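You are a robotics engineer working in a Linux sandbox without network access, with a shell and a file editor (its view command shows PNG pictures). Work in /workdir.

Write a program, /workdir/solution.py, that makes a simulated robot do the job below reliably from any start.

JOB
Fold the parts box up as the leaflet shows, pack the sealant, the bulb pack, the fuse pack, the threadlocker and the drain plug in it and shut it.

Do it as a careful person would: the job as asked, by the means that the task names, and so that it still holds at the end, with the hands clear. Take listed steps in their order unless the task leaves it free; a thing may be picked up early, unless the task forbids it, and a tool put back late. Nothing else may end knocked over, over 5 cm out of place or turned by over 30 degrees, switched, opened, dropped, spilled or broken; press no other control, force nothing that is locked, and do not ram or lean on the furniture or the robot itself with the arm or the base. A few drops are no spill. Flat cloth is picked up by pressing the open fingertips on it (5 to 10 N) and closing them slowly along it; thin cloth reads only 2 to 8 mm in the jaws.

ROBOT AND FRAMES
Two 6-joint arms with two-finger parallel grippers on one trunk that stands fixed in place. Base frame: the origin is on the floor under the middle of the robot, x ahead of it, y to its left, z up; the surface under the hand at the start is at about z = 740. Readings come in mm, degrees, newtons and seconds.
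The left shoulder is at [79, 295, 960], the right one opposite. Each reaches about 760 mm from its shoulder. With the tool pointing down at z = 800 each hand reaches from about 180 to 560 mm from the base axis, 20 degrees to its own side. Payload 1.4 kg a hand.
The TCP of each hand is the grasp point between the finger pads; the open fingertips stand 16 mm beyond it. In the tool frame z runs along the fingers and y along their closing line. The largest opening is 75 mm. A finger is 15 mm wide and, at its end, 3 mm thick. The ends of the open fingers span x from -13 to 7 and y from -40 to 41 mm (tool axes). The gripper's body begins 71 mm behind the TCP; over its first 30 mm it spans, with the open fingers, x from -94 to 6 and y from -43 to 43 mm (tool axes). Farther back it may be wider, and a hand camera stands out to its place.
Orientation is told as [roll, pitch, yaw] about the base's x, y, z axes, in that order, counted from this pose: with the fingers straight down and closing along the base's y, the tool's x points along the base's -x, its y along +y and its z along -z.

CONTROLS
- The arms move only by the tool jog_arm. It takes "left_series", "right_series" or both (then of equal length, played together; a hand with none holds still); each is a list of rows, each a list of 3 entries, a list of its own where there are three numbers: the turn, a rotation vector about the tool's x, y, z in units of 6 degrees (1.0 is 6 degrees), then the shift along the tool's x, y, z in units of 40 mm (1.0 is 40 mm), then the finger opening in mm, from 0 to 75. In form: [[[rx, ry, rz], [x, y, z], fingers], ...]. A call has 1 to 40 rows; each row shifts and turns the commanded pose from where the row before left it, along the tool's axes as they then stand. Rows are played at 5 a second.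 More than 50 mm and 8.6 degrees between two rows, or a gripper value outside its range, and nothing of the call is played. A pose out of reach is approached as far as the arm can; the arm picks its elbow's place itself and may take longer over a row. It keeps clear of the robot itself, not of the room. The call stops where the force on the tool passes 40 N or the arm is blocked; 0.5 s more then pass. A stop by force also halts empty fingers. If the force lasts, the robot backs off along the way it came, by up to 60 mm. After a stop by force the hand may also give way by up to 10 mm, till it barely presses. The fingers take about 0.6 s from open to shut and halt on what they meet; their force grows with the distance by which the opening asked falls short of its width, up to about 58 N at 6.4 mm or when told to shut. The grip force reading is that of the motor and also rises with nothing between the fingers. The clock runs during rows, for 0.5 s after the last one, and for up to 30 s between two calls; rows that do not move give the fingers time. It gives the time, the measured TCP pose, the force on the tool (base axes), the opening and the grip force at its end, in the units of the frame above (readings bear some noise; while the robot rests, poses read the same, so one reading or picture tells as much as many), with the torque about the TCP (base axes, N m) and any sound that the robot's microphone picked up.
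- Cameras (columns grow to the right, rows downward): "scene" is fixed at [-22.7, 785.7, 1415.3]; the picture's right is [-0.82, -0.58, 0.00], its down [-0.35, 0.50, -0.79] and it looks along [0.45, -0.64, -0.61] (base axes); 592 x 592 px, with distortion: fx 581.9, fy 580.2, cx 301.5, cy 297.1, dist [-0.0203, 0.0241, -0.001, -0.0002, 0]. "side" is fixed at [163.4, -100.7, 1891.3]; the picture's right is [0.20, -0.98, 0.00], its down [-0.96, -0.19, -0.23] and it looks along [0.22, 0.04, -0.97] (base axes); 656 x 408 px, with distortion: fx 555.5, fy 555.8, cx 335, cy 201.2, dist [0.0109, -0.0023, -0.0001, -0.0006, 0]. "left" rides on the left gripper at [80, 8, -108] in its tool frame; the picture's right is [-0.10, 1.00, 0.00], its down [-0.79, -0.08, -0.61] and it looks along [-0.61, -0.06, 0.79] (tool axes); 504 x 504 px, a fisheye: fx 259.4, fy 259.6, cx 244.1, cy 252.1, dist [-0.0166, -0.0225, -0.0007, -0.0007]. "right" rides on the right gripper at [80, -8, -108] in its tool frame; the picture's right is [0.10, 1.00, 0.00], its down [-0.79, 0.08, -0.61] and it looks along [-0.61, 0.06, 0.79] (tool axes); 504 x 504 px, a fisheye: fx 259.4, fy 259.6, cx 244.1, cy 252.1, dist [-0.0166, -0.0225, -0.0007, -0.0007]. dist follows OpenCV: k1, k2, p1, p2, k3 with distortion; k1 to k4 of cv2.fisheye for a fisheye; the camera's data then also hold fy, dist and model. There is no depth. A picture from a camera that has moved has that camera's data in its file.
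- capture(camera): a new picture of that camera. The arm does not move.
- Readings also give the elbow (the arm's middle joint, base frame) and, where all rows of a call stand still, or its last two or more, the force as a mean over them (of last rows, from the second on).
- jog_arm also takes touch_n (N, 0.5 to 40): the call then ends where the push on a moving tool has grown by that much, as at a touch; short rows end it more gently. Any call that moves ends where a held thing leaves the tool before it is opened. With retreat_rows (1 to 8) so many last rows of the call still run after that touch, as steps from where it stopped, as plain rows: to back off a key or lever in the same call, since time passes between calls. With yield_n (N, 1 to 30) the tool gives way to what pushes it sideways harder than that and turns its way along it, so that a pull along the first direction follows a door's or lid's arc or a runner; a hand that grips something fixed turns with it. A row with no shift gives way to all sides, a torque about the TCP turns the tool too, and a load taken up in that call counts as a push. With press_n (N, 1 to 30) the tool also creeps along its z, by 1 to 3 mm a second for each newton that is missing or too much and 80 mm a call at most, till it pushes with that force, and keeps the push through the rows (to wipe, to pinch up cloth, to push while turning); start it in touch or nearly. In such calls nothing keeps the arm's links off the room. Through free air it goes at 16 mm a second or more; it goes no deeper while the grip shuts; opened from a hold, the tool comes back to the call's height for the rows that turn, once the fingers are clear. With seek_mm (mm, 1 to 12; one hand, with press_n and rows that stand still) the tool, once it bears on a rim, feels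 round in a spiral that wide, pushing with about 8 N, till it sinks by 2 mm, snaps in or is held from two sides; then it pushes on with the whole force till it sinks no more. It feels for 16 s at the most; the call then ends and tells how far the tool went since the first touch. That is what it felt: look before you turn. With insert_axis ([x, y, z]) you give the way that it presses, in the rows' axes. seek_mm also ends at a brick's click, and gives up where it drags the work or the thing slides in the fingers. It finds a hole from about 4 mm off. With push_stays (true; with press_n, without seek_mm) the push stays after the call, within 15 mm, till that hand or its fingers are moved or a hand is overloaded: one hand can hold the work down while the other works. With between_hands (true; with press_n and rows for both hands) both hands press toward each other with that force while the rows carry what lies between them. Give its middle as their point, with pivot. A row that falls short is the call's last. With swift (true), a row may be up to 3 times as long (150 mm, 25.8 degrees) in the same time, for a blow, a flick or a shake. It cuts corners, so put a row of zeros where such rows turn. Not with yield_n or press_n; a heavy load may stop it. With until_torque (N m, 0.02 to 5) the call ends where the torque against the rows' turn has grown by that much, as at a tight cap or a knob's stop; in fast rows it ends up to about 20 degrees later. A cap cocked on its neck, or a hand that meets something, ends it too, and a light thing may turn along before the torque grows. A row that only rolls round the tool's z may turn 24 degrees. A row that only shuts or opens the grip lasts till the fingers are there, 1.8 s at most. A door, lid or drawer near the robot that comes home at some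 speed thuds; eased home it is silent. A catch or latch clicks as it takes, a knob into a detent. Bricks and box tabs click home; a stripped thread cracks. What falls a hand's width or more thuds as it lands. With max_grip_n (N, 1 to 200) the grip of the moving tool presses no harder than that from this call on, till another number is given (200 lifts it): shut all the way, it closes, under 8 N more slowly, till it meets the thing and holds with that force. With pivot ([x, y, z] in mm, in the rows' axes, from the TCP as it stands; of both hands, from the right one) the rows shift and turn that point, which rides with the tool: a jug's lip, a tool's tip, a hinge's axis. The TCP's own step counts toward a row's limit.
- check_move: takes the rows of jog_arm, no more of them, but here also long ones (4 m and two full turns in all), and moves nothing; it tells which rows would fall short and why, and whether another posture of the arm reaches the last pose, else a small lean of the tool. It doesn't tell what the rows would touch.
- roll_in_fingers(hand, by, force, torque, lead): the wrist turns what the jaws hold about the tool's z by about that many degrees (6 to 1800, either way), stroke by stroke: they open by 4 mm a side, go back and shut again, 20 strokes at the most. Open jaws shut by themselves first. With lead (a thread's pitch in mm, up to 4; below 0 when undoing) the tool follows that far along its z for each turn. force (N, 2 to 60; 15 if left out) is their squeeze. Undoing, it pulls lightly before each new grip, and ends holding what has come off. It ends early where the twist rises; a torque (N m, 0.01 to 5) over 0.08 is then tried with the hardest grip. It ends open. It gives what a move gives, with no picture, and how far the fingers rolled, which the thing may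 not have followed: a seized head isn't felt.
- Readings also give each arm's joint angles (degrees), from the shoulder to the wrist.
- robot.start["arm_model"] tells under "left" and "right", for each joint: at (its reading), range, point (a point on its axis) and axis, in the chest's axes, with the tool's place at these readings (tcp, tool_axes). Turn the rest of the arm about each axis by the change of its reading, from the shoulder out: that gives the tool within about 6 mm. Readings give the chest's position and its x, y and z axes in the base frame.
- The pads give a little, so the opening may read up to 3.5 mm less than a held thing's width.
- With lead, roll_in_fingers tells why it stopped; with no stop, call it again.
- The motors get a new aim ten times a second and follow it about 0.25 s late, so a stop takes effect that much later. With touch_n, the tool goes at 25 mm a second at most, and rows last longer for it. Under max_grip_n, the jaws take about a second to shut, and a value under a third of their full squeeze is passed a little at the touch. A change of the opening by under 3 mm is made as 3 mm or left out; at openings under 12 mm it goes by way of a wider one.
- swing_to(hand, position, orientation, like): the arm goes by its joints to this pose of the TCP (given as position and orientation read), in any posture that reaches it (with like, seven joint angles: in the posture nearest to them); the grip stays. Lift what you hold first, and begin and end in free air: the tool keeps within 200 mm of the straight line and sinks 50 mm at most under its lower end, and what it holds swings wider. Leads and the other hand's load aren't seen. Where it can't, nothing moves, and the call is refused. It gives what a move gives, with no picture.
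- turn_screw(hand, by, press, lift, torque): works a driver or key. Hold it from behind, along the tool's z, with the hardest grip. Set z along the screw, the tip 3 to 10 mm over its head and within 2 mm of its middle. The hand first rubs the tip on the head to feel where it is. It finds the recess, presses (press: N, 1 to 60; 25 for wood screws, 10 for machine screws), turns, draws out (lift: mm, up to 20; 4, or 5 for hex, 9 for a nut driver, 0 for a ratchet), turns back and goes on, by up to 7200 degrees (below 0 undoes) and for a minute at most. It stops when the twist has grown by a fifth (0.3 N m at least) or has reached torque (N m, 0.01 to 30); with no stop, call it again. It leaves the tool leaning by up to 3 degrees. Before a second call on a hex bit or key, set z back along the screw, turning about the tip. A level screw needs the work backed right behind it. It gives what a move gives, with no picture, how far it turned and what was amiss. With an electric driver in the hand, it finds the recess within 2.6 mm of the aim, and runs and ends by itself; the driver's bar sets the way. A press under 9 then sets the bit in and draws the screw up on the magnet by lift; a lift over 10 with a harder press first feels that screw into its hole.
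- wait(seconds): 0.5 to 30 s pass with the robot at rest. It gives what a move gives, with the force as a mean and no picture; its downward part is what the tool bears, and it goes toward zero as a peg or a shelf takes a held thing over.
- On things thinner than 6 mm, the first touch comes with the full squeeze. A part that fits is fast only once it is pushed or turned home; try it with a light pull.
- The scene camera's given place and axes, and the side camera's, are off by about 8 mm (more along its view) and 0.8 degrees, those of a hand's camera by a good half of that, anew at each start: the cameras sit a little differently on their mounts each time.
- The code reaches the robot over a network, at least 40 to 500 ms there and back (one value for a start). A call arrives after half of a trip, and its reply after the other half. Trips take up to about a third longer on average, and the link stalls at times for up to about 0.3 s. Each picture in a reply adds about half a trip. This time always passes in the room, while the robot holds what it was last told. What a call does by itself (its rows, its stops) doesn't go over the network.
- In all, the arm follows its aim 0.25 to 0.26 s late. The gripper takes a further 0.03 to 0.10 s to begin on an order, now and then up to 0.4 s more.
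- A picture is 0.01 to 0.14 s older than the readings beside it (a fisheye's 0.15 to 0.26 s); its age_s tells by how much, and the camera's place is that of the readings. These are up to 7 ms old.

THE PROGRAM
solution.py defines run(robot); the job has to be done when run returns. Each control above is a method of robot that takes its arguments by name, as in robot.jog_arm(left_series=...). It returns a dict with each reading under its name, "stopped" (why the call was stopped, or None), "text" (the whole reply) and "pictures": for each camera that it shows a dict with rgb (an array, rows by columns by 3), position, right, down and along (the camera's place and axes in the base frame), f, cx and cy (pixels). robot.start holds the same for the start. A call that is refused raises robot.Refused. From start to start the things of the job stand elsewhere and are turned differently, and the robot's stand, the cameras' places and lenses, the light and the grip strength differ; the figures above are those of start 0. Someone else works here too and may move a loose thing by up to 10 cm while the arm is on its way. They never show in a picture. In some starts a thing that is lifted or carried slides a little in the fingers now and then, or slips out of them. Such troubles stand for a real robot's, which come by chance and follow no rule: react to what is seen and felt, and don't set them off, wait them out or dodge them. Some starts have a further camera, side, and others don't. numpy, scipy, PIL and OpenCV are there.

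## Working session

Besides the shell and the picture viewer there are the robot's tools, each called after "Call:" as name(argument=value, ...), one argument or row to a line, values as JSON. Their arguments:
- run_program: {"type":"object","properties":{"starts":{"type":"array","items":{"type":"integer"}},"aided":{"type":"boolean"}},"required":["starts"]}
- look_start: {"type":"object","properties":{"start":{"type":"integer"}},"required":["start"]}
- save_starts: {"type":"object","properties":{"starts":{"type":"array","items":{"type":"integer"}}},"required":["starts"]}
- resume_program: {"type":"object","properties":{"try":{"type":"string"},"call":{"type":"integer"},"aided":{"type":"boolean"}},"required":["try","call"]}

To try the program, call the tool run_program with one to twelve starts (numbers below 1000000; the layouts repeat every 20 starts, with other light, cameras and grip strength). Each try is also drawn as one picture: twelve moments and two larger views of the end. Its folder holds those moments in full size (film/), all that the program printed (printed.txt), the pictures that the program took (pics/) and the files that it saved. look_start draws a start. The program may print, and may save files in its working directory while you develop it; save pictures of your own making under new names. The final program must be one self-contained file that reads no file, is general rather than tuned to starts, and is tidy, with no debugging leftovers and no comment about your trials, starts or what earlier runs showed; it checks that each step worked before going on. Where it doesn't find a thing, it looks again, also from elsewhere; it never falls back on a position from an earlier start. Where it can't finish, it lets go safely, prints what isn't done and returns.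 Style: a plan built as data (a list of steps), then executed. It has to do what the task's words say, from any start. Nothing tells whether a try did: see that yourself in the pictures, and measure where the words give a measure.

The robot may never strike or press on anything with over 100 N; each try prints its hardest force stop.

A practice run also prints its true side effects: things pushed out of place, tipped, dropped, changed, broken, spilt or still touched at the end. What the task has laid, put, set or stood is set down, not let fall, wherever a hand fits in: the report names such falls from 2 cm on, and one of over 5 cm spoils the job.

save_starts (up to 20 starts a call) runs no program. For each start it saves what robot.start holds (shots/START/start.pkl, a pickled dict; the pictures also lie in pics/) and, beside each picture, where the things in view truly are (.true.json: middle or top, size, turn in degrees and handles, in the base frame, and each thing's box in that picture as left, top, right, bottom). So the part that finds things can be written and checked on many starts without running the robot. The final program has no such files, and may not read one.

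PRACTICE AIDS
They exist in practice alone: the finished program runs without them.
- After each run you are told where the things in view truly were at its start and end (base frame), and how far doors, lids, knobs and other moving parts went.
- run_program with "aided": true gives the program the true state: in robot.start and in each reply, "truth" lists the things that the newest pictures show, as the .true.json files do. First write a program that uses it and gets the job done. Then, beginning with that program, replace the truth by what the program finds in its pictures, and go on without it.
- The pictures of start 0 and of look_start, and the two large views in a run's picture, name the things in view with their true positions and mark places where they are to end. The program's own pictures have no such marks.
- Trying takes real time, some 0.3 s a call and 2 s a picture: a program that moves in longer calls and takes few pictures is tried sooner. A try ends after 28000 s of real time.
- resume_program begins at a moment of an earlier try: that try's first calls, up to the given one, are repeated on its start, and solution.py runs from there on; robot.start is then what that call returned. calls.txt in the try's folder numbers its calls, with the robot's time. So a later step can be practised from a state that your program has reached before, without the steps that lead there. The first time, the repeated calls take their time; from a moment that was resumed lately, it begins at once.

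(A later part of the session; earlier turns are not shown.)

```bash
cd /workdir; cat src/p8_plan.py src/p2_box.py
```

```text
# ---------------------------------------------------------------- the plan

# How the idle hand holds the box: what takes hold, what lets go, and the arguments of the former.
Hold = namedtuple("Hold", "take free how")
GRIPPING_FRONT = Hold(Folder.grip_front, Folder.ungrip_front, ())
PRESSING_FRONT = Hold(Folder.press_front, Folder.free_front, ())
ON_FLOOR, ON_FRONT_WALL, ON_LID, BESIDE_WINGS, BESIDE_FLAP = (
    Hold(Folder.press_card, Folder.raise_hand, spot) for spot in ((0, 60), (-15, -124, 45), (0, 235), (0, 135, 30), (0, 158, 38)))

# A step of folding: `states` are those that the box may be in after it, `least` has the angles that its creases
# must then have kept, `span` names where the box is to lie, and `needs` an earlier step that it builds on.
Fold = namedtuple("Fold", "title action hand how hold states least span needs", defaults=(None, None))
Chore = namedtuple("Chore", "title action how needs", defaults=((), None))


def crack(hand, name, **how):
    return Fold(f"lift the {name}", Folder.break_crease, hand, dict(how, name=name), None,
                [{name: (-2, 50)}], {name: 14}, "borne" if "near" in name else "far")


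def side(end, **how):
    name, ears = f"{end} side", [f"{end} front ear", f"{end} back ear"]
    how = dict(name=name, along=-55, yaw=90, pitch=38, peak=156, press=19, dwell=15, **how)
    states = [{name: (35, 125)} | dict.fromkeys(ears, (-70, 10)), {name: (0, 35)} | dict.fromkeys(ears, 0)]
    return Fold(f"fold up the {name}", Folder.fold_over, "front", how, ON_FLOOR, states, {name: 90}, end, f"lift the {name}")


def ear(hand, end, hold, peak, pitch=0):
    name = f"{end} {hand} ear"
    return Fold(f"turn in the {name}", Folder.fold_ear, hand, dict(side=end, end=hand, peak=peak, dwell=3, pitch=pitch), hold,
                [{name: (-60, 100)}], {name: 78}, "near")


def wing(end, **how):
    name = f"{end} wing"
    how = dict(name=name, along=18, yaw=-90, pitch=38, peak=162, press=16, dwell=1, **how)
    return Fold(f"fold up the {name}", Folder.fold_over, "back", how, BESIDE_WINGS,
                [{name: (0, 130)}], {name: 90}, end, f"lift the {name}")


RAISED = [{"front wall": (0, 80), "inner wall": (0, 60)}]
ROLLED = [LOCKED, {"front wall": (35, 75), "inner wall": (50, 140)}]
SHUT = [{"back wall": 88, "lid": (68, 98), "flap": 88}, {"back wall": (30, 85), "lid": (0, 70), "flap": 70}]
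PLAN = [
    Chore("look round", "look_round"),
    Chore("make room and bring the blank near", "settle"),
    crack("front", "inner wall", along=0, yaw=0, pitch=15, angle=54),
    crack("front", "far side", along=-60, yaw=90, pitch=15),
    crack("back", "far wing", along=10, yaw=-90),
    crack("back", "flap", along=0, yaw=0),
    side("far"),
    crack("back", "near wing", along=10, yaw=-90, angle=42, inward=0.25),
    crack("front", "near side", along=-60, yaw=90, angle=42, inward=0.27),
    side("near", opening=74, roll=3),
    ear("back", "far", ON_FRONT_WALL, 156, 15),
    ear("back", "near", ON_FRONT_WALL, 156),
    ear("front", "far", ON_LID, 152, 10),
    ear("front", "near", ON_LID, 152),
    Fold("raise the front wall", Folder.raise_front, "front", {}, ON_LID, RAISED, {"front wall": 35}),
    Fold("break the crease of the wall top", Folder.break_wall_top, "front", {}, ON_LID, RAISED, {"front wall": 35}),
    Fold("roll the inner wall in", Folder.roll_front, "front", {}, ON_LID, ROLLED, {"inner wall": 160}),
    Fold("press the tabs home", Folder.press_tabs, "front", {}, ON_LID, ROLLED, {"inner wall": 160},
         needs="roll the inner wall in"),
    wing("near", opening=66),
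    wing("far", look_from=-45),
    Fold("fold up the flap", Folder.fold_over, "back",
         dict(name="flap", along=0, yaw=0, pitch=15, peak=120, press=18, dwell=1, roll=-25, opening=30), BESIDE_FLAP,
         [{"flap": (0, 110)}], {"flap": 55}, "near", "lift the flap"),
    *(Chore(f"pack the {name}", "pack", (name,)) for name in KINDS),
    Fold("lift the lid", Folder.lift_lid, "back", {}, GRIPPING_FRONT, [{"back wall": (0, 45)}], {"back wall": 7}),
    Fold("fold up the back wall", Folder.raise_back, "back", {}, GRIPPING_FRONT,
         [{"back wall": (5, 85), "lid": 10}], {"back wall": 28}),
    Fold("tuck the lid in", Folder.shut_lid, "back", {}, PRESSING_FRONT, SHUT, {"lid": 81}),
    Fold("press the lid home", Folder.press_lid, "back", {}, None, SHUT, {"lid": 89}, needs="tuck the lid in"),
]
STEPS = {step.title: step for step in PLAN}


class Job:
    """Works through a plan; each step is checked, and tried again if it did not do."""

    def __init__(self, robot):
        self.bench = Bench(robot)
        self.folder = self.packer = None
        self.holder, self.hold = None, None
        self.unmeasured = False                         # the box has been worked on but not seen since

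    def look_round(self):
        self.bench.survey()
        self.folder = Folder(self.bench)
        self.packer = Packer(self.bench, self.folder.station_in(self.folder.spans["near"]))

    def settle(self):
        """Brings the box to its station."""
        self.let_go()
        self.packer.make_room()
        for _ in range(3):
            if self.folder.astray() > 5:
                self.folder.lead_to_station() if self.bench.box.locked else self.folder.slide_to_station()
        if self.folder.astray() > 15:
            raise Trouble("the box does not come to its place")

    def pack(self, name):
        self.let_go()
        if self.folder.astray() > 30:
            self.settle()
        self.packer.pack(name)

    def let_go(self):
        holder, hold = self.holder, self.hold
        self.holder, self.hold = None, None
        if hold:
            hold.free(self.folder, holder)

    def fold(self, step):
        arm = self.folder.arms[step.hand]
        idle = self.bench.hands.other(arm)
        if self.unmeasured:
            raise Trouble("it is not known how the box stands")
        self.folder.span = self.folder.spans.get(step.span, self.folder.span)
        shut = self.bench.box.angles["lid"] > 70
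        if self.folder.astray() > 30 and not shut or step.span and not self.folder.in_span():
            self.settle()
        if (self.holder, self.hold) != (idle, step.hold):
            self.let_go()
            self.bench.go_to(arm if step.hold else idle, *PARKED)
            if step.hold:
                step.hold.take(self.folder, idle, *step.hold.how)
                self.holder, self.hold = idle, step.hold
        step.action(self.folder, arm, **step.how)

    def recover(self):
        """Frees both hands after something has gone wrong."""
        for arm in sorted(self.bench.arms.values(), key=lambda arm: arm is self.holder):
            try:
                self.let_go() if arm is self.holder else self.bench.back_off(arm)
            except Trouble as trouble:
                print(f"The {arm.name} hand is not free yet: {trouble}.")

    def attempt(self, step):
        """Tries a step once and tells whether it is done."""
        try:
            self.fold(step) if isinstance(step, Fold) else getattr(self, step.action)(*step.how)
        except Trouble as trouble:
            print(f"While trying to {step.title}: {trouble}.")
            self.recover()
            return isinstance(step, Fold) and self.has_kept(step, [False])
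        return isinstance(step, Chore) or self.has_kept(step, [True, False])

    def holds(self, step):
        return all(self.bench.box.angles[name] >= least for name, least in step.least.items())

    def has_kept(self, step, looks):
        """Measures the creases of a step; each look is taken from where the hand is or from above."""
        arm, self.unmeasured = self.folder.arms[step.hand], True
        try:
            for from_here in looks:
                self.bench.measure(arm, step.states, from_here)
                self.unmeasured = False
                if self.holds(step):
                    return True
        except Trouble as trouble:
            print(f"After trying to {step.title}: {trouble}.")
        return False

    def achieve(self, step, tries=7):
        """Tries a step until it is done, making good in between what it builds on."""
        for _ in range(tries):
            if self.attempt(step):
                return True
            if step.needs and not self.holds(STEPS[step.needs]) and not self.achieve(STEPS[step.needs], 2):
                break
        return False

    def work(self, plan):
        """Gives the steps that could not be done."""
        return list(itertools.dropwhile(self.achieve, plan))

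    def finish(self):
        self.recover()
        for arm in self.bench.arms.values():
            try:
                self.bench.go_to(arm, *PARKED)
            except Trouble as trouble:
                print(f"The {arm.name} hand stays where it is: {trouble}.")


def run(robot):
    job = Job(robot)
    try:
        left = job.work(PLAN)
    finally:
        job.finish()
    print("Not done: " + "; ".join(step.title for step in left) if left else "The box is folded, packed and shut.")
# ---------------------------------------------------------------- the parts box
# Its frame lies on the table under the middle of the floor panel, with y toward the lid and x away
# from the robot. The frame is a mirrored one where the lid lies to the robot's right.

CARD = 2.8
Panel = namedtuple("Panel", "parent hinge outward length outline")


def both_halves(half):
    return half + [(-x, y) for x, y in reversed(half)]


def make_panels():
    panels = {}

    def add(name, parent, hinge, outward, length, outline):
        panels[name] = Panel(parent, vec(*hinge, CARD / 2), outward, length, np.array(outline, float))

    add("floor", None, (0, 0), Y, 0, both_halves([(101.5, -81.5), (101.5, 81.6)]))
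    add("front wall", "floor", (0, -81.5), -Y, 52.9, both_halves([(102.7, -81.5), (102.7, -134.4)]))
    add("wall top", "front wall", (0, -134.4), -Y, 6.9, both_halves([(99.4, -134.4), (99.4, -141.3)]))
    add("inner wall", "wall top", (0, -141.3), -Y, 50.9, both_halves(
        [(99.4, -141.3), (95.5, -192.2), (71.5, -192.2), (71.5, -195.2), (38.5, -195.2), (38.5, -192.2)]))
    add("back wall", "floor", (0, 81.6), Y, 53.0, both_halves([(101.8, 81.6), (101.8, 134.6)]))
    add("lid", "back wall", (0, 134.6), Y, 153.9, both_halves([(97.9, 134.6), (97.9, 288.0)]))
    add("flap", "lid", (0, 288.5), Y, 44.8, both_halves([(93.3, 288.5), (81.1, 333.3)]))
    for name, s in (("far", 1), ("near", -1)):
        add(f"{name} side", "floor", (101.5 * s, 0), X * s, 53.4,
            [(101.5 * s, -78.5), (154.9 * s, -78.5), (154.9 * s, 78.5), (101.5 * s, 78.5)])
        for end, e in (("front", -1), ("back", 1)):
            ear = [(104.8, 78.2), (153.1, 78.2), (153.1, 119), (143, 138.2), (104.8, 138.2)]
            add(f"{name} {end} ear", f"{name} side", (129 * s, 78.2 * e), Y * e, 60.0,
                [(x * s, y * e) for x, y in ear])
        wing = [(97, 141.2), (105.4, 142.9), (115.9, 149.5), (125.5, 160), (134.8, 175), (142.9, 190.9),
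                (142.9, 265), (98.8, 282.1), (97, 282.1)]
        add(f"{name} wing", "lid", (97 * s, 228), X * s, 45.9, [(x * s, y) for x, y in wing])
    return panels


PANELS = make_panels()
HINGED = [name for name in PANELS if name not in ("floor", "wall top")]
FLAT = dict.fromkeys(HINGED, 0.0)
# The creases that are held fast once the inner wall's tabs are in their slots.
LOCKED = dict.fromkeys(["front wall", "far side", "near side", "far front ear", "near front ear"], 90.0) | {"inner wall": 180.0}


def fold_axis(name):
    return np.cross(PANELS[name].outward, Z)


def panel_frames(angles):
    """For each panel, the move from its place in the flat blank to its place at these fold angles.

    The inner wall's angle counts from the front wall; the narrow wall top between them takes a share of it.
    """
    top = np.interp(angles["inner wall"], (20, 155, 180), (0, 95, 88))
    angles = angles | {"wall top": top, "inner wall": angles["inner wall"] - top}
    frames = {"floor": np.eye(4)}
    for name, panel in list(PANELS.items())[1:]:
        frames[name] = frames[panel.parent] @ about(panel.hinge, fold_axis(name), angles[name])
    return frames


def inside_outline(points, outline):
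    """Which of the points (n, 2) lie within the outline."""
    a, b = outline, np.roll(outline, -1, axis=0)
    x, y = points[:, :1], points[:, 1:2]
    rise = np.where(b[:, 1] == a[:, 1], 1e-9, b[:, 1] - a[:, 1])
    crossed = ((a[:, 1] > y) != (b[:, 1] > y)) & (x < a[:, 0] + (y - a[:, 1]) * (b[:, 0] - a[:, 0]) / rise)
    return crossed.sum(axis=1) % 2 == 1


def gaps_to_panel(balls, name, pose):
    """Each ball's distance from one panel whose flat place is moved by `pose`."""
    local = apply(inverse(pose), balls[:, :3])
    a = PANELS[name].outline
    edge = np.roll(a, -1, axis=0) - a
    offset = local[:, None, :2] - a
    along = np.clip((offset * edge).sum(axis=2) / (edge * edge).sum(axis=1), 0, 1)
    beside = np.linalg.norm(offset - along[..., None] * edge, axis=2).min(axis=1)
    beside[inside_outline(local[:, :2], a)] = 0
    return np.hypot(beside, np.maximum(0, abs(local[:, 2] - CARD / 2) - CARD / 2)) - balls[:, 3]


class Box:
    """What is known of the parts box: its frame and the angle of each crease."""

    def __init__(self, pose, angles=None):
        self.pose = pose
        self.angles = angles or dict(FLAT)

    @property
    def mirrored(self):
        return np.linalg.det(self.pose[:3, :3]) < 0

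    @property
    def locked(self):
        return self.angles | LOCKED == self.angles

    def loose_creases(self):
        return [name for name in HINGED if abs(self.angles[name]) > 5 and not (self.locked and name in LOCKED)]

    def frames(self):
        return self.pose @ np.array(list(panel_frames(self.angles).values()))

    def tool_pose(self, local):
        """A hand's pose in the box's frame, told in the base frame."""
        return self.pose @ local @ (MIRROR if self.mirrored else np.eye(4))

    def contains(self, pose):
        return self.locked and all(abs(apply(inverse(self.pose), pose[:3, 3])[:2]) < (99, 78))

    def gap(self, balls):
        return min(gaps_to_panel(balls, name, T).min() for name, T in zip(PANELS, self.frames()))
```

View /workdir/runs/100_start64/film.png

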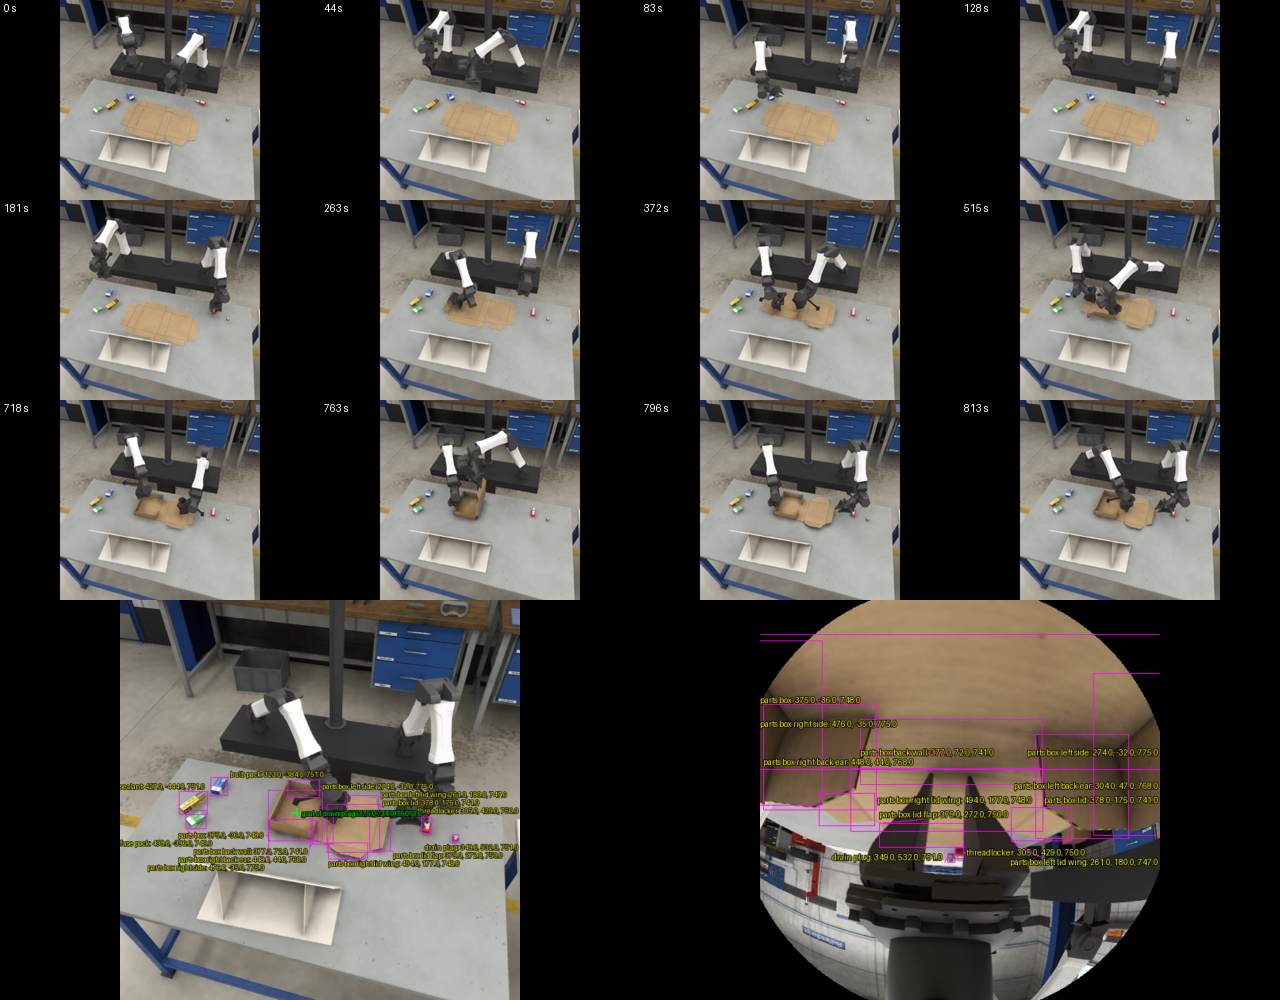

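```bash
cd /workdir/dev; tail -40 ../runs/100_start64/calls.txt | cut -c1-200; ls ../runs/100_start64 ../runs/100_start64/pics | head -50; cat lg.py
```

```text
309 710.9 s capture
310 717.8 s jog_arm
311 718.0 s capture
312 719.6 s jog_arm
313 721.7 s jog_arm
314 724.4 s jog_arm
315 724.5 s capture
316 726.8 s jog_arm
317 732.8 s jog_arm
318 738.7 s jog_arm
319 738.9 s capture
320 740.9 s jog_arm
321 743.4 s jog_arm
322 744.4 s jog_arm
323 749.3 s jog_arm
324 749.5 s capture
325 750.7 s jog_arm
326 754.7 s jog_arm
327 756.8 s jog_arm
328 756.9 s capture
329 763.1 s jog_arm
330 763.2 s capture
331 771.3 s jog_arm
332 771.5 s capture
333 782.2 s wait
334 784.4 s jog_arm
335 784.6 s capture
336 795.4 s wait
337 795.5 s capture
338 797.0 s jog_arm
339 799.1 s jog_arm
340 799.2 s capture
341 804.3 s jog_arm
342 804.4 s capture
343 806.9 s jog_arm
344 807.1 s capture
345 809.1 s jog_arm
346 810.6 s jog_arm
347 812.6 s jog_arm
348 812.7 s capture
../runs/100_start64:
calls.txt
film
film.png
log2.pkl
notes.txt
pics
printed.txt
solution.py
states.pkl

../runs/100_start64/pics:
362_right.json
362_right.png
366_right.json
366_right.png
371_left.json
371_left.png
376_scene.json
376_scene.png
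378_scene.json
378_scene.png
380_scene.json
380_scene.png
383_scene.json
383_scene.png
385_scene.json
385_scene.png
388_scene.json
388_scene.png
390_right.json
390_right.png
392_right.json
392_right.png
396_scene.json
396_scene.png
"""lg.py run lo hi : jog calls;  lg.py run lo hi pics [W]: pictures with fitted edges"""
from dj import *
from vt import draw,sheet
def load2(run):
    d=sorted(glob.glob('/workdir/runs/'+run) or glob.glob('/workdir/runs/'+run+'*'))[-1];base,log=pickle.load(open(d+'/log2.pkl','rb'));return {base+i:e for i,e in enumerate(log) if i}
def arms_of(k,r=None):
    out={}
    for h,x in k['extra']['arms'].items():
        a=Arm.__new__(Arm);a.name=h;a.side=SIDE[h];a.__dict__.update(x);a.load=NO_BALLS;a.usual=joints_for(a.side,frame(FINGERS_DOWN,(345,295*a.side,935)))[0];a.set_errors(x['errors']);out[h]=a
        if r and h+'_position' in r: a.note(r)
    return out
def view_at(e):
    n,k,r=e;A=arms_of(k);a=A[k['camera']];p=dict(r['pictures'][a.name]);p['rgb']=cv2.imdecode(p['rgb'],1)
    a.read=joints_for(a.side,camera_pose(p)@inverse(a.told_camera))[0]
    return view_of(Shot(a,p,{x:(x.read,x.width) for x in A.values()}))
def truth_box(e):
    T=Box(e[1]['extra']['box'].pose,dict(e[1]['extra']['box'].angles));T.angles.update(truth_into(T,e[2].get('truth',[])));return T
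if __name__=='__main__':
    L=load2(sys.argv[1]);lo,hi=int(sys.argv[2]),int(sys.argv[3]);ims=[]
    for i in range(lo,hi+1):
        if i not in L: continue
        n,k,r=L[i]
        if len(sys.argv)>4:
            if n=='capture' and k['camera'] in SIDE:
                W=int(sys.argv[5]) if len(sys.argv)>5 else 400;v=view_at(L[i])
                if sys.argv[4]=='raw':
                    m=cv2.resize(v.lens['rgb'][::-1,::-1,::-1],(W,W),interpolation=cv2.INTER_CUBIC).copy();cv2.putText(m,str(i),(5,18),0,.6,(0,255,255),2);ims.append(m)
                else: ims.append(draw(v,k.get('after') or k['extra']['box'],W,str(i)))
        elif n=='jog_arm':
            A=arms_of(k,r);B=inverse(k['extra']['box'].pose)
            for h,a in A.items():
                if h+'_series' in k:
                    T=B@a.pose;f=apply(T,[fingertip(1,a.width),fingertip(-1,a.width)]);m=apply(T,fingertip())-apply(B@a.aim,fingertip())
                    print(i,k['at'],h[0],len(k[h+'_series']),np.round(f[0],1),np.round(f[1],1),'miss',r1(m),'F',r1(B[:3,:3]@a.force),'w',a.width,r[h+'_finger_force'],(r['stopped'] or '')[:60],[str(v)[:90] for q,v in r.items() if 'reach' in q] or '',r.get('heard',''))
        elif n=='capture':
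            T=Box(k['extra']['box'].pose);g=truth_into(T,r.get('truth',[]));print(i,'cap',k['camera'][0],'true',r1(T.pose[:2,3]),r1(heading(T.pose)),'est',np.round(k.get('after',k['extra']['box']).pose[:3,3],1),{short(n):r1(v) for n,v in g.items() if abs(v)>2})
    if ims: sheet(ims,min(len(ims),1600//ims[0].shape[0]))
```

```bash
cd /workdir/dev; python -c "
from lg import *
L=load2('100_start64')
for i in (328,330,332,335,337,340,348):
    n,k,r=L[i]
    print(i,[(t['name'][10:],t['centre'],t.get('tilt'),{q:v for q,v in t.items() if q not in ('name','centre','size','yaw','tilt','box','foot_top_z')} if t['name'].endswith('back wall') else '') for t in r['truth'] if t['name'] in ('parts box','parts box lid','parts box back wall','parts box lid flap')])
"; python lg.py 100_start64 316 348; cat ../src/p5_bench.py
```

```text
328 [('', [376.0, -37.0, 741.0], 0, ''), ('lid flap', [379.0, 266.0, 771.0], None, ''), ('lid', [378.0, 174.0, 749.0], None, '')]
330 [('', [375.0, -37.0, 742.0], 0, ''), ('lid flap', [375.0, 59.0, 967.0], None, ''), ('lid', [375.0, 63.0, 870.0], None, '')]
332 [('', [376.0, -35.0, 741.0], 0, ''), ('lid flap', [379.0, 268.0, 758.0], None, ''), ('lid', [378.0, 176.0, 743.0], None, '')]
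335 [('', [376.0, -35.0, 741.0], 0, ''), ('lid flap', [379.0, 272.0, 766.0], None, ''), ('lid', [378.0, 175.0, 751.0], None, '')]
337 [('', [376.0, -35.0, 741.0], 0, ''), ('lid flap', [379.0, 272.0, 766.0], None, ''), ('lid', [378.0, 175.0, 751.0], None, '')]
340 [('', [375.0, -36.0, 741.0], 0, ''), ('lid flap', [379.0, 271.0, 767.0], None, ''), ('lid', [378.0, 175.0, 751.0], None, '')]
348 [('', [375.0, -36.0, 748.0], 5, ''), ('back wall', [377.0, 72.0, 741.0], None, {'moves': 'turns', 'axis': [1.0, -0.01, 0.0], 'pivot': [376.0, 46.0, 741.0], 'now': 4.9, 'shut_open': [90.0, 0.0]}), ('lid', [378.0, 175.0, 741.0], None, ''), ('lid flap', [379.0, 272.0, 750.0], None, '')]
316 raise_hand:1359 l 8 [ 11.7 230.3  69.2] [-11.7 230.3  69.1] miss [-1, 2, -1] F [1, 0, -3] w 23.4 0.2   
317 go_to:1174 l 26 [-49.8 370.8 197.9] [-49.7 356.4 198. ] miss [-3, 2, -2] F [-1, 0, -2] w 14.4 0.0   
318 approach:1324 r 26 [ 28.2 -64.4  86.4] [ 28.4 -96.4  86.7] miss [-2, -2, -3] F [0, -1, 1] w 32.0 0.2   
319 cap r true [376, -34] 0 est [376.4 -34.5 739.2] {'IW': 179, 'FW': 90, 'FFE': 90, 'NFE': 90, 'FS': 91, 'NS': 90, 'FBE': 86, 'NBE': 86}
320 grip_front:1468 r 6 [ 29.3 -64.9  26.9] [ 29.3 -96.9  27.1] miss [-1, -3, -1] F [1, 0, 1] w 32.0 0.0   
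321 grip_front:1469 r 5 [ 30.  -76.9  25.9] [ 30.  -85.7  26. ] miss [0, -3, -2] F [1, 1, 1] w 8.8 35.0   
322 grip_front:1470 r 2 [ 29.4 -77.2  25. ] [ 29.4 -86.   25.1] miss [-1, -4, -3] F [0, -1, 10] w 8.8 34.9   
323 approach:1324 l 21 [  2.  349.1  38.3] [  2.4 326.3  61.3] miss [-3, 1, -4] F [1, 0, 2] w 32.4 0.0   
324 cap l true [376, -37] -1 est [373.2 -36.3 736.4] {'IW': 181, 'FW': 90, 'FFE': 90, 'flap': 18, 'NFE': 90, 'FS': 91, 'NS': 90}
325 swing_back:12 l 2 [  0.3 347.9  12.3] [  0.6 325.1  35.4] miss [-5, 0, -4] F [-2, -2, 3] w 32.4 0.0   
326 swing_back:13 l 17 [  4.9 313.6  21.5] [  5.  304.5  30.2] miss [0, 3, -4] F [-1, -2, 3] w 12.6 0.1   
327 swing_back:14 l 5 [  4.9 306.3  27.9] [  5.  304.7  29.6] miss [0, 0, -1] F [-1, -1, 1] w 2.3 24.5   
328 cap s true [376, -37] -1 est [373.2 -36.3 740. ] {'flap': 39, 'IW': 181, 'FW': 90, 'NFE': 90, 'FS': 91, 'lid': 3, 'NS': 90, 'NWi': 17}
329 swing_back:15 l 27 [  7.1  95.9 230.9] [  7.1  93.8 230. ] miss [2, 8, -1] F [-2, 6, -2] w 2.3 24.3   
330 cap s true [375, -37] 0 est [373.2 -36.3 740. ] {'flap': 25, 'IW': 180, 'FW': 90, 'NFE': 90, 'FS': 91, 'lid': 13, 'NS': 90, 'NWi': 17}
331 swing_back:16 l 37 [  3.6 308.9  15.2] [  3.6 307.3  16.9] miss [-2, 2, -3] F [2, -2, 2] w 2.3 24.9   
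332 cap s true [376, -35] -1 est [373.2 -36.3 740. ] {'flap': 43, 'IW': 180, 'FW': 90, 'NFE': 90, 'FS': 91, 'NS': 90, 'NWi': 17}
334 swing_back:18 l 8 [  4.1 356.8  67.1] [  4.3 334.9  88.1] miss [-1, 3, -3] F [0, -1, -2] w 30.4 0.0   
335 cap s true [376, -35] -1 est [373.2 -36.3 740. ] {'IW': 180, 'FW': 90, 'flap': 22, 'NFE': 90, 'FS': 91, 'NS': 90, 'FBE': 89}
337 cap s true [376, -35] -1 est [373.2 -36.3 740. ] {'IW': 180, 'FW': 90, 'flap': 22, 'NFE': 90, 'FS': 91, 'NS': 90, 'FBE': 89}
338 ungrip_front:1473 r 3 [ 31.5 -63.4  25.5] [ 31.6 -95.3  25.4] miss [2, -1, -3] F [3, 2, -2] w 31.9 0.0   
339 ungrip_front:1474 r 7 [ 29.5 -63.5  88.3] [ 29.6 -95.4  88.3] miss [0, -1, -2] F [-1, -1, -3] w 31.9 0.0   
340 cap s true [375, -36] -1 est [373.2 -36.3 740. ] {'flap': 22, 'IW': 179, 'FW': 90, 'NFE': 90, 'FS': 91, 'NS': 90, 'FBE': 89}
341 approach:1324 r 21 [-13.1 141.3  78.6] [ 10.8 141.4  78.5] miss [-1, 1, 1] F [-2, -1, 0] w 23.9 0.1   
342 cap r true [375, -36] -1 est [375.7 -33.1 740.9] {'flap': 22, 'BW': 5, 'NBE': 88, 'FBE': 89, 'NWi': 17, 'FWi': 18, 'NS': 90, 'FS': 91}
343 measure:1312 r 8 [ -6.  -18.8 157.6] [  7.2 -23.3 157.6] miss [0, -1, -2] F [3, 3, 0] w 13.9 0.2   
344 cap r true [375, -36] -1 est [376.8 -35.3 738.7] {'flap': 22, 'IW': 179, 'FW': 90, 'NFE': 90, 'NS': 90, 'FS': 91, 'NBE': 88}
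345 approach:1329 r 6 [-14.1 139.8  77.3] [  9.8 139.8  77.2] miss [-2, 0, -1] F [-2, -3, 0] w 23.9 0.1   
346 press_card:1459 r 4 [-15.  141.2  13.3] [  8.9 141.4  13.1] miss [-3, 1, -2] F [1, 0, 2] w 23.9 0.0   
347 press_card:1460 r 7 [-17.7 134.4   1.2] [  6.2 134.6   1. ] miss [-6, -6, -4] F [-1, -2, 23] w 23.9 0.4   
348 cap s true [375, -36] -1 est [376.8 -35.3 740. ] {'BW': 5, 'NBE': 88, 'FBE': 89, 'flap': 22, 'NWi': 17, 'FWi': 18, 'NS': 90, 'FS': 91}
# ---------------------------------------------------------------- the work place

Block = namedtuple("Block", "low high pose")

# Places to look from, for the left hand: the fingertips' x, y and height, then yaw, pitch and roll.
PARKED = (330, 330, 200, 0, 0, 0)
LOOKOUT = (290, 330, 215, 0, 22, 0)
TOUR = [(300, 400, 190, 20, 30, 0), (280, 120, 220, 0, 22, 0), (410, 160, 170, 80, -20, -20), (400, 0, 130, 75, 20, -45),
        (410, 40, 130, -25, 15, 35), (370, 80, 120, -45, 30, -45), (360, 190, 120, -60, 30, 25),
        (380, 60, 180, -80, -10, 40), (410, 80, 120, -90, 20, -15)]
SECOND_TOUR = [(340, 480, 200, 45, 25, 0), (420, 400, 190, 10, 25, 0), (400, 260, 220, 0, 15, 0), (360, 130, 220, -30, 15, 0)]
OVER_BOX = [(0, 20, 160, -70, 15, 0), (10, 110, 200, -25, 5, 0), (-20, 220, 170, -50, 20, 0), (-20, 300, 170, -60, 25, 0)]
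UNSEEN = [Block(vec(520, -350, 740), vec(900, 350, 860), None), Block(vec(560, -350, 740), vec(900, 350, 1030), None)]


def looking(arm, x, y, height, yaw, pitch, roll):
    return hand_pose((x, y * arm.side, TABLE + height), yaw * arm.side, pitch, roll * arm.side)


def stand_blocks(pose):
    return [Block(vec(-4, -STAND_HALF, 0), vec(160, STAND_HALF, 12), pose),
            Block(vec(0, -STAND_HALF, 0), vec(120, STAND_HALF, STAND_LENGTH), pose @ frame(ry(STAND_LEAN), (8, 0, 0)))]


def thing_block(name, pose):
    kind = KINDS[name]
    half = vec(kind.length / 2 + abs(kind.grip), kind.width / 2, 0)
    return Block(-half, half + kind.height * Z, pose)


def carried(balls, pose):
    return np.c_[apply(pose, balls[:, :3]), balls[:, 3]]


class Bench:
    """The hands together with what is known of the things round them."""

    def __init__(self, robot):
        self.hands = Hands(robot)
        self.arms = self.hands.arms
        self.box = None
        self.fixtures = UNSEEN                          # blocks to keep off
        self.table_edge = 0.0
        self.things = {}                                # the pose of each, with its origin under the place to grip
        self.random = np.random.default_rng(1)

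    # ---- moving

    def gap_to_things(self, balls, but=None):
        return min((gap_to_block(balls, *thing_block(name, pose)) for name, pose in self.things.items() if name != but),
                   default=999)

    def gap_to_fixtures(self, balls):
        return min(gap_to_block(balls, *block) for block in self.fixtures)

    def room(self, arm, q, opening):
        """How much more room than needed the arm has: to the other arm, the chest, the table and the rest."""
        balls = np.vstack([carried(arm.load, arm.pose_at(q)), arm.balls_at(q, opening)])
        hand = balls[:len(arm.load) + HAND_BALL_COUNT + 4]
        lowest = (hand[:, 2] - hand[:, 3]).min() - TABLE
        return vec(gap_to_balls(balls, self.hands.other(arm).balls()) - 28, arm.room_at_chest(q, opening) - 10,
                   lowest - 25, self.gap_to_fixtures(balls) - 22, self.gap_to_things(hand) - 14 if lowest < 50 else 99,
                   self.box.gap(hand) - 22 if self.box and lowest < 290 else 99)

    def route(self, arm, goal, opening):
        """Joint angles that lead to the goal without touching anything. Where the start or the goal is tight,
        the way may be as tight, but if it can, it gains room from the box and the things as it leaves them."""
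        start = arm.reach(arm.aim)[0]
        ends = [(arm.pose_at(q)[:2, 3], self.room(arm, q, opening) - 3) for q in (start, goal)]

        def line(a, b):
            return np.linspace(a, b, int(abs(a - b).max() / 3.5) + 2)[1:]

        def moved(q, shift):
            return joints_for(arm.side, shifted(forward(arm.side, q), shift))

        def clear(q, shift=np.zeros(3)):
            q, margin = moved(q, shift)
            need = np.minimum(*(room + gain * norm(arm.pose_at(q)[:2, 3] - point) for point, room in ends))
            return margin > 0.5 and (self.room(arm, q, opening) >= np.minimum(0, need)).all()

        def free(*corners):
            return all(clear(q) for a, b in zip(corners, corners[1:]) for q in self.random.permutation(line(a, b)))

        def drawn_off(q, reach):
            drawn, margin = moved(q, self.random.normal(vec(0, 0.3 * arm.side, 0.7) * reach, 0.4 * reach))
            return drawn if margin > 1 and free(q, drawn) else q

        straight = [start, *line(start, goal)]
        for gain, attempts in ((vec(0, 0, 0, 0, 0.5, 0.5), 10), (0, 120)):
            lifts = [next((lift for lift in range(0, 90, 8) if clear(q, lift * Z)), 0) for q in straight]
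            hopping = [moved(q, max(lifts[max(0, k - 1):k + 2]) * Z)[0] for k, q in enumerate(straight)] + [goal]
            if free(start, *hopping):
                return hopping
            for attempt in range(attempts):
                first, last = (drawn_off(q, 50 + 2 * attempt) for q in (start, goal))
                if free(first, last):
                    return np.vstack([line(start, first), line(first, last), line(last, goal)])
        raise Trouble(f"the {arm.name} arm has no free way to {np.round(arm.pose_at(goal)[:3, 3])}")

    def travel(self, arm, way, still=0, step=45):
        """A quick move through free air."""
        if arm.adrift:
            self.hands.aim_anew(arm)
        opening = arm.opening if way.opening is None else way.opening
        route = [arm.reach(arm.aim)[0], *self.route(arm, arm.joints(way.pose), max(opening, arm.opening, arm.width))]
        ways = [Way(arm.pose_at(q), way.opening) for last, q in zip(route, route[1:]) if norm(q - last) > 0.01]
        self.hands.move({arm: ways or [way]}, step=step, rotation=8, still=still)

    def move(self, arm, *ways, **options):
        self.hands.move({arm: ways}, **options)

    def go_to(self, arm, *place):
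        pose = looking(arm, *place)
        if norm(pose - arm.aim) > 1:
            self.travel(arm, Way(pose, 14), still=2)

    def back_off(self, arm):
        """Takes off any force, lets go, and draws the fingers out along their length."""
        here = arm.pose
        if arm.lean.any():
            self.move(arm, Way(arm.aim))
        self.move(arm, Way(arm.aim, min(75, arm.width + 12) if arm.opening < arm.width else None), still=2, max_grip_n=200)
        arm.load = NO_BALLS
        if self.room(arm, arm.reach(here)[0], arm.width).min() < 0:
            outs = [shifted(here, far * unit(lift * Z - here[:3, 2])) for far in (70, 50, 30, 15) for lift in (0, 1, 9)]
            self.move(arm, *[Way(out) for out in outs if self.leeway(arm, out, arm.opening) > -6][:1], step=12)

    def leeway(self, arm, pose, opening):
        """How far a pose stays within the arm's reach and off chest, fixtures and table (below 0: not enough)."""
        q, margin = arm.reach(pose)
        if margin < 0:
            return 2 * margin - 8
        balls = arm.balls_at(q, opening)
        lowest = (balls[:, 2] - balls[:, 3])[FINGER_BALL_COUNT:].min() - TABLE
        return min(2 * margin - 8, arm.room_at_chest(q, opening) - 4, self.gap_to_fixtures(balls) - 8, lowest - 10)

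    # ---- looking

    def shoot(self, arm):
        picture = self.hands.robot.capture(camera=arm.name)["pictures"][arm.name]
        arm.read = joints_for(arm.side, camera_pose(picture) @ inverse(arm.told_camera))[0]
        return Shot(arm, picture, {each: (each.read, each.width) for each in self.arms.values()})

    def tour(self, places):
        """Each hand in turn takes a picture from each of the places."""
        shots, arms = [], sorted(self.arms.values(), key=lambda arm: -abs(arm.pose[1, 3]))
        for arm in arms:
            self.go_to(arm, *LOOKOUT)
        for arm in arms:
            for place in [*places, LOOKOUT]:
                self.go_to(arm, *place)
                shots.append(self.shoot(arm))
        return shots

    def survey(self):
        """Finds the flat blank, learns from it where the hands truly are, and finds all the rest."""
        shots = []
        for places in (TOUR, SECOND_TOUR):
            shots += self.tour(places)
            box = find_blank(shots)
            if len(calibrate(list(self.arms.values()), shots, box)) >= 0.6 * len(shots):
                break
        else:
            raise Trouble("the flat parts box is not to be seen")
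        views = list(map(view_of, shots))
        stand = find_stand(views)
        self.box, self.table_edge = box, find_table_edge(views)
        self.fixtures = UNSEEN if stand is None else stand_blocks(stand)
        for name in KINDS:
            if not (self.spot_anywhere(name, shots) or self.spot_anywhere(name, shots + self.tour(SECOND_TOUR))):
                raise Trouble(f"the {name} is not to be seen")

    def search(self, name, views, grid):
        """How well a thing shows in the views, from 0 to 1, and the pose of its middle."""
        taken = [(pose[:3, 3], KINDS[other].width / 2 + 18) for other, pose in self.things.items() if other != name]
        quality, pose = search_thing(KINDS[name], views, grid, taken)
        if name in self.things:                         # most likely it still lies as it did
            known = self.things[name]
            staying = fit_thing(KINDS[name], views, apply(known, -KINDS[name].grip * X), heading(known))
            quality, pose = staying if staying[0] > max(0.35, 0.8 * quality) else (quality, pose)
        if quality < 0.5 and KINDS[name].small:
            blocks = [thing_block(other, pose) for other, pose in self.things.items() if other != name]
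            off_table = Block(vec(-999, -999, 0), vec(max(190, self.table_edge) + 10, 999, TABLE), None)
            toppled, there = search_speck(views, grid, self.box, [*blocks, *self.fixtures, off_table])
            quality, pose = (toppled, there) if toppled > max(0.5, quality + 0.15) else (quality, pose)
        return quality, pose

    def note_thing(self, name, quality, pose):
        if quality > 0.35:
            self.things[name] = pose @ frame(None, KINDS[name].grip * X)
        return quality > 0.35

    def spot(self, name, views, point, reach=180):
        """Looks for a thing round a point and notes its pose. Tells whether it was found."""
        return bool(views) and self.note_thing(name, *self.search(name, views, Grid(point[:2] - reach, point[:2] + reach, 2.0)))

    def spot_anywhere(self, name, shots):
        """The same all over the table; a faint find is looked at from near by."""
        quality, pose = self.search(name, high_views(shots), FAR_TABLE)
        if 0.15 < quality < 0.45 and self.spot(name, self.views_round(self.arm_near(pose), pose[:3, 3]), pose[:3, 3]):
            return True
        return self.note_thing(name, quality, pose)

    def arm_near(self, pose):
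        return self.arms["left" if pose[1, 3] > 0 else "right"]

    def tightness(self, arm, pose):
        q, margin = arm.reach(pose)
        return -min(0, margin - 2, *self.room(arm, q, 14))

    def views_round(self, arm, point):
        """Pictures of a place from up to three sides."""
        views = []
        for yaw in (0, -55, 55):
            x, y, _ = point * (1, arm.side, 1) + rz(yaw) @ X * 10
            pose = min((looking(arm, np.clip(x, 300, far), np.clip(y, -20, 500), height, yaw, 15, 0)
                        for height in (130, 170, 210) for far in (540, 480, 420)), key=partial(self.tightness, arm))
            if self.tightness(arm, pose) < 8:
                self.travel(arm, Way(pose, 14), still=2)
                views.append(view_of(self.shoot(arm)))
        return views

    def note_box_at(self, pose):
        """Notes a new place of the box; what is packed goes with it."""
        move = pose @ inverse(self.box.pose)
        self.things.update({name: move @ thing for name, thing in self.things.items() if self.box.contains(thing)})
        self.box.pose = pose

    def sees_box(self, view, states):
        """Corrects the box's place and creases by a view; it is in one of the states, or else as it was."""
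        fit = max((fit_creases(self.box, view, state) for state in states or [{}]), key=lambda fit: edge_score(fit.box, view))
        if fit.found < 20 or fit.share < 0.6 or max(fit.doubt.values(), default=0) > 8:
            return False
        yaw = heading(fit.box.pose @ inverse(self.box.pose))
        self.note_box_at(frame(rz(yaw) @ self.box.pose[:3, :3], (*fit.box.pose[:2, 3], TABLE)))
        self.box.angles = fit.box.angles
        return True

    def over_box(self, arm):
        """The poses from which the hand can look down on the box, the clearest first."""
        x, y = np.clip(self.box.pose[:2, 3] * (1, arm.side), (330, -40), (410, 150))
        top = placed(self.box.frames(), RIM_PANEL, RIM_POINT)[:, 2].max() - TABLE
        best, *others = sorted((looking(arm, x + ahead, y + aside, max(height, top + 40), *lean)
                                for ahead, aside, height, *lean in OVER_BOX), key=partial(self.tightness, arm))
        return [best] + [pose for pose in others if self.tightness(arm, pose) < 8]

    def measure(self, arm, states=(), from_here=True):
        """Looks at the box from where the hand is, and from above if that is not clear."""
        if from_here and self.sees_box(view_of(self.shoot(arm)), states):
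            return
        views, known = [], self.box.pose
        for pose in self.over_box(arm):
            self.travel(arm, Way(pose, 14), still=2)
            views.append(view_of(self.shoot(arm)))
            if self.sees_box(views[-1], states):
                return
        self.note_box_at(search_box(self.box, views[:2], range(-40, 41, 3)).pose)
        if not any(self.sees_box(view, states) for view in views):
            self.note_box_at(known)
            raise Trouble("the box does not look as it should")

    def approach(self, arm, way_of):
        """Travels to a waypoint that goes by the box's place, and checks that place from there."""
        before = self.box.pose[:3, 3]
        self.travel(arm, way_of(), still=2)
        self.measure(arm)
        if norm(self.box.pose[:3, 3] - before) > 25:
            raise Trouble("the box has been moved")
        if norm(way_of().pose - arm.aim) > 4:
            self.travel(arm, way_of())
```

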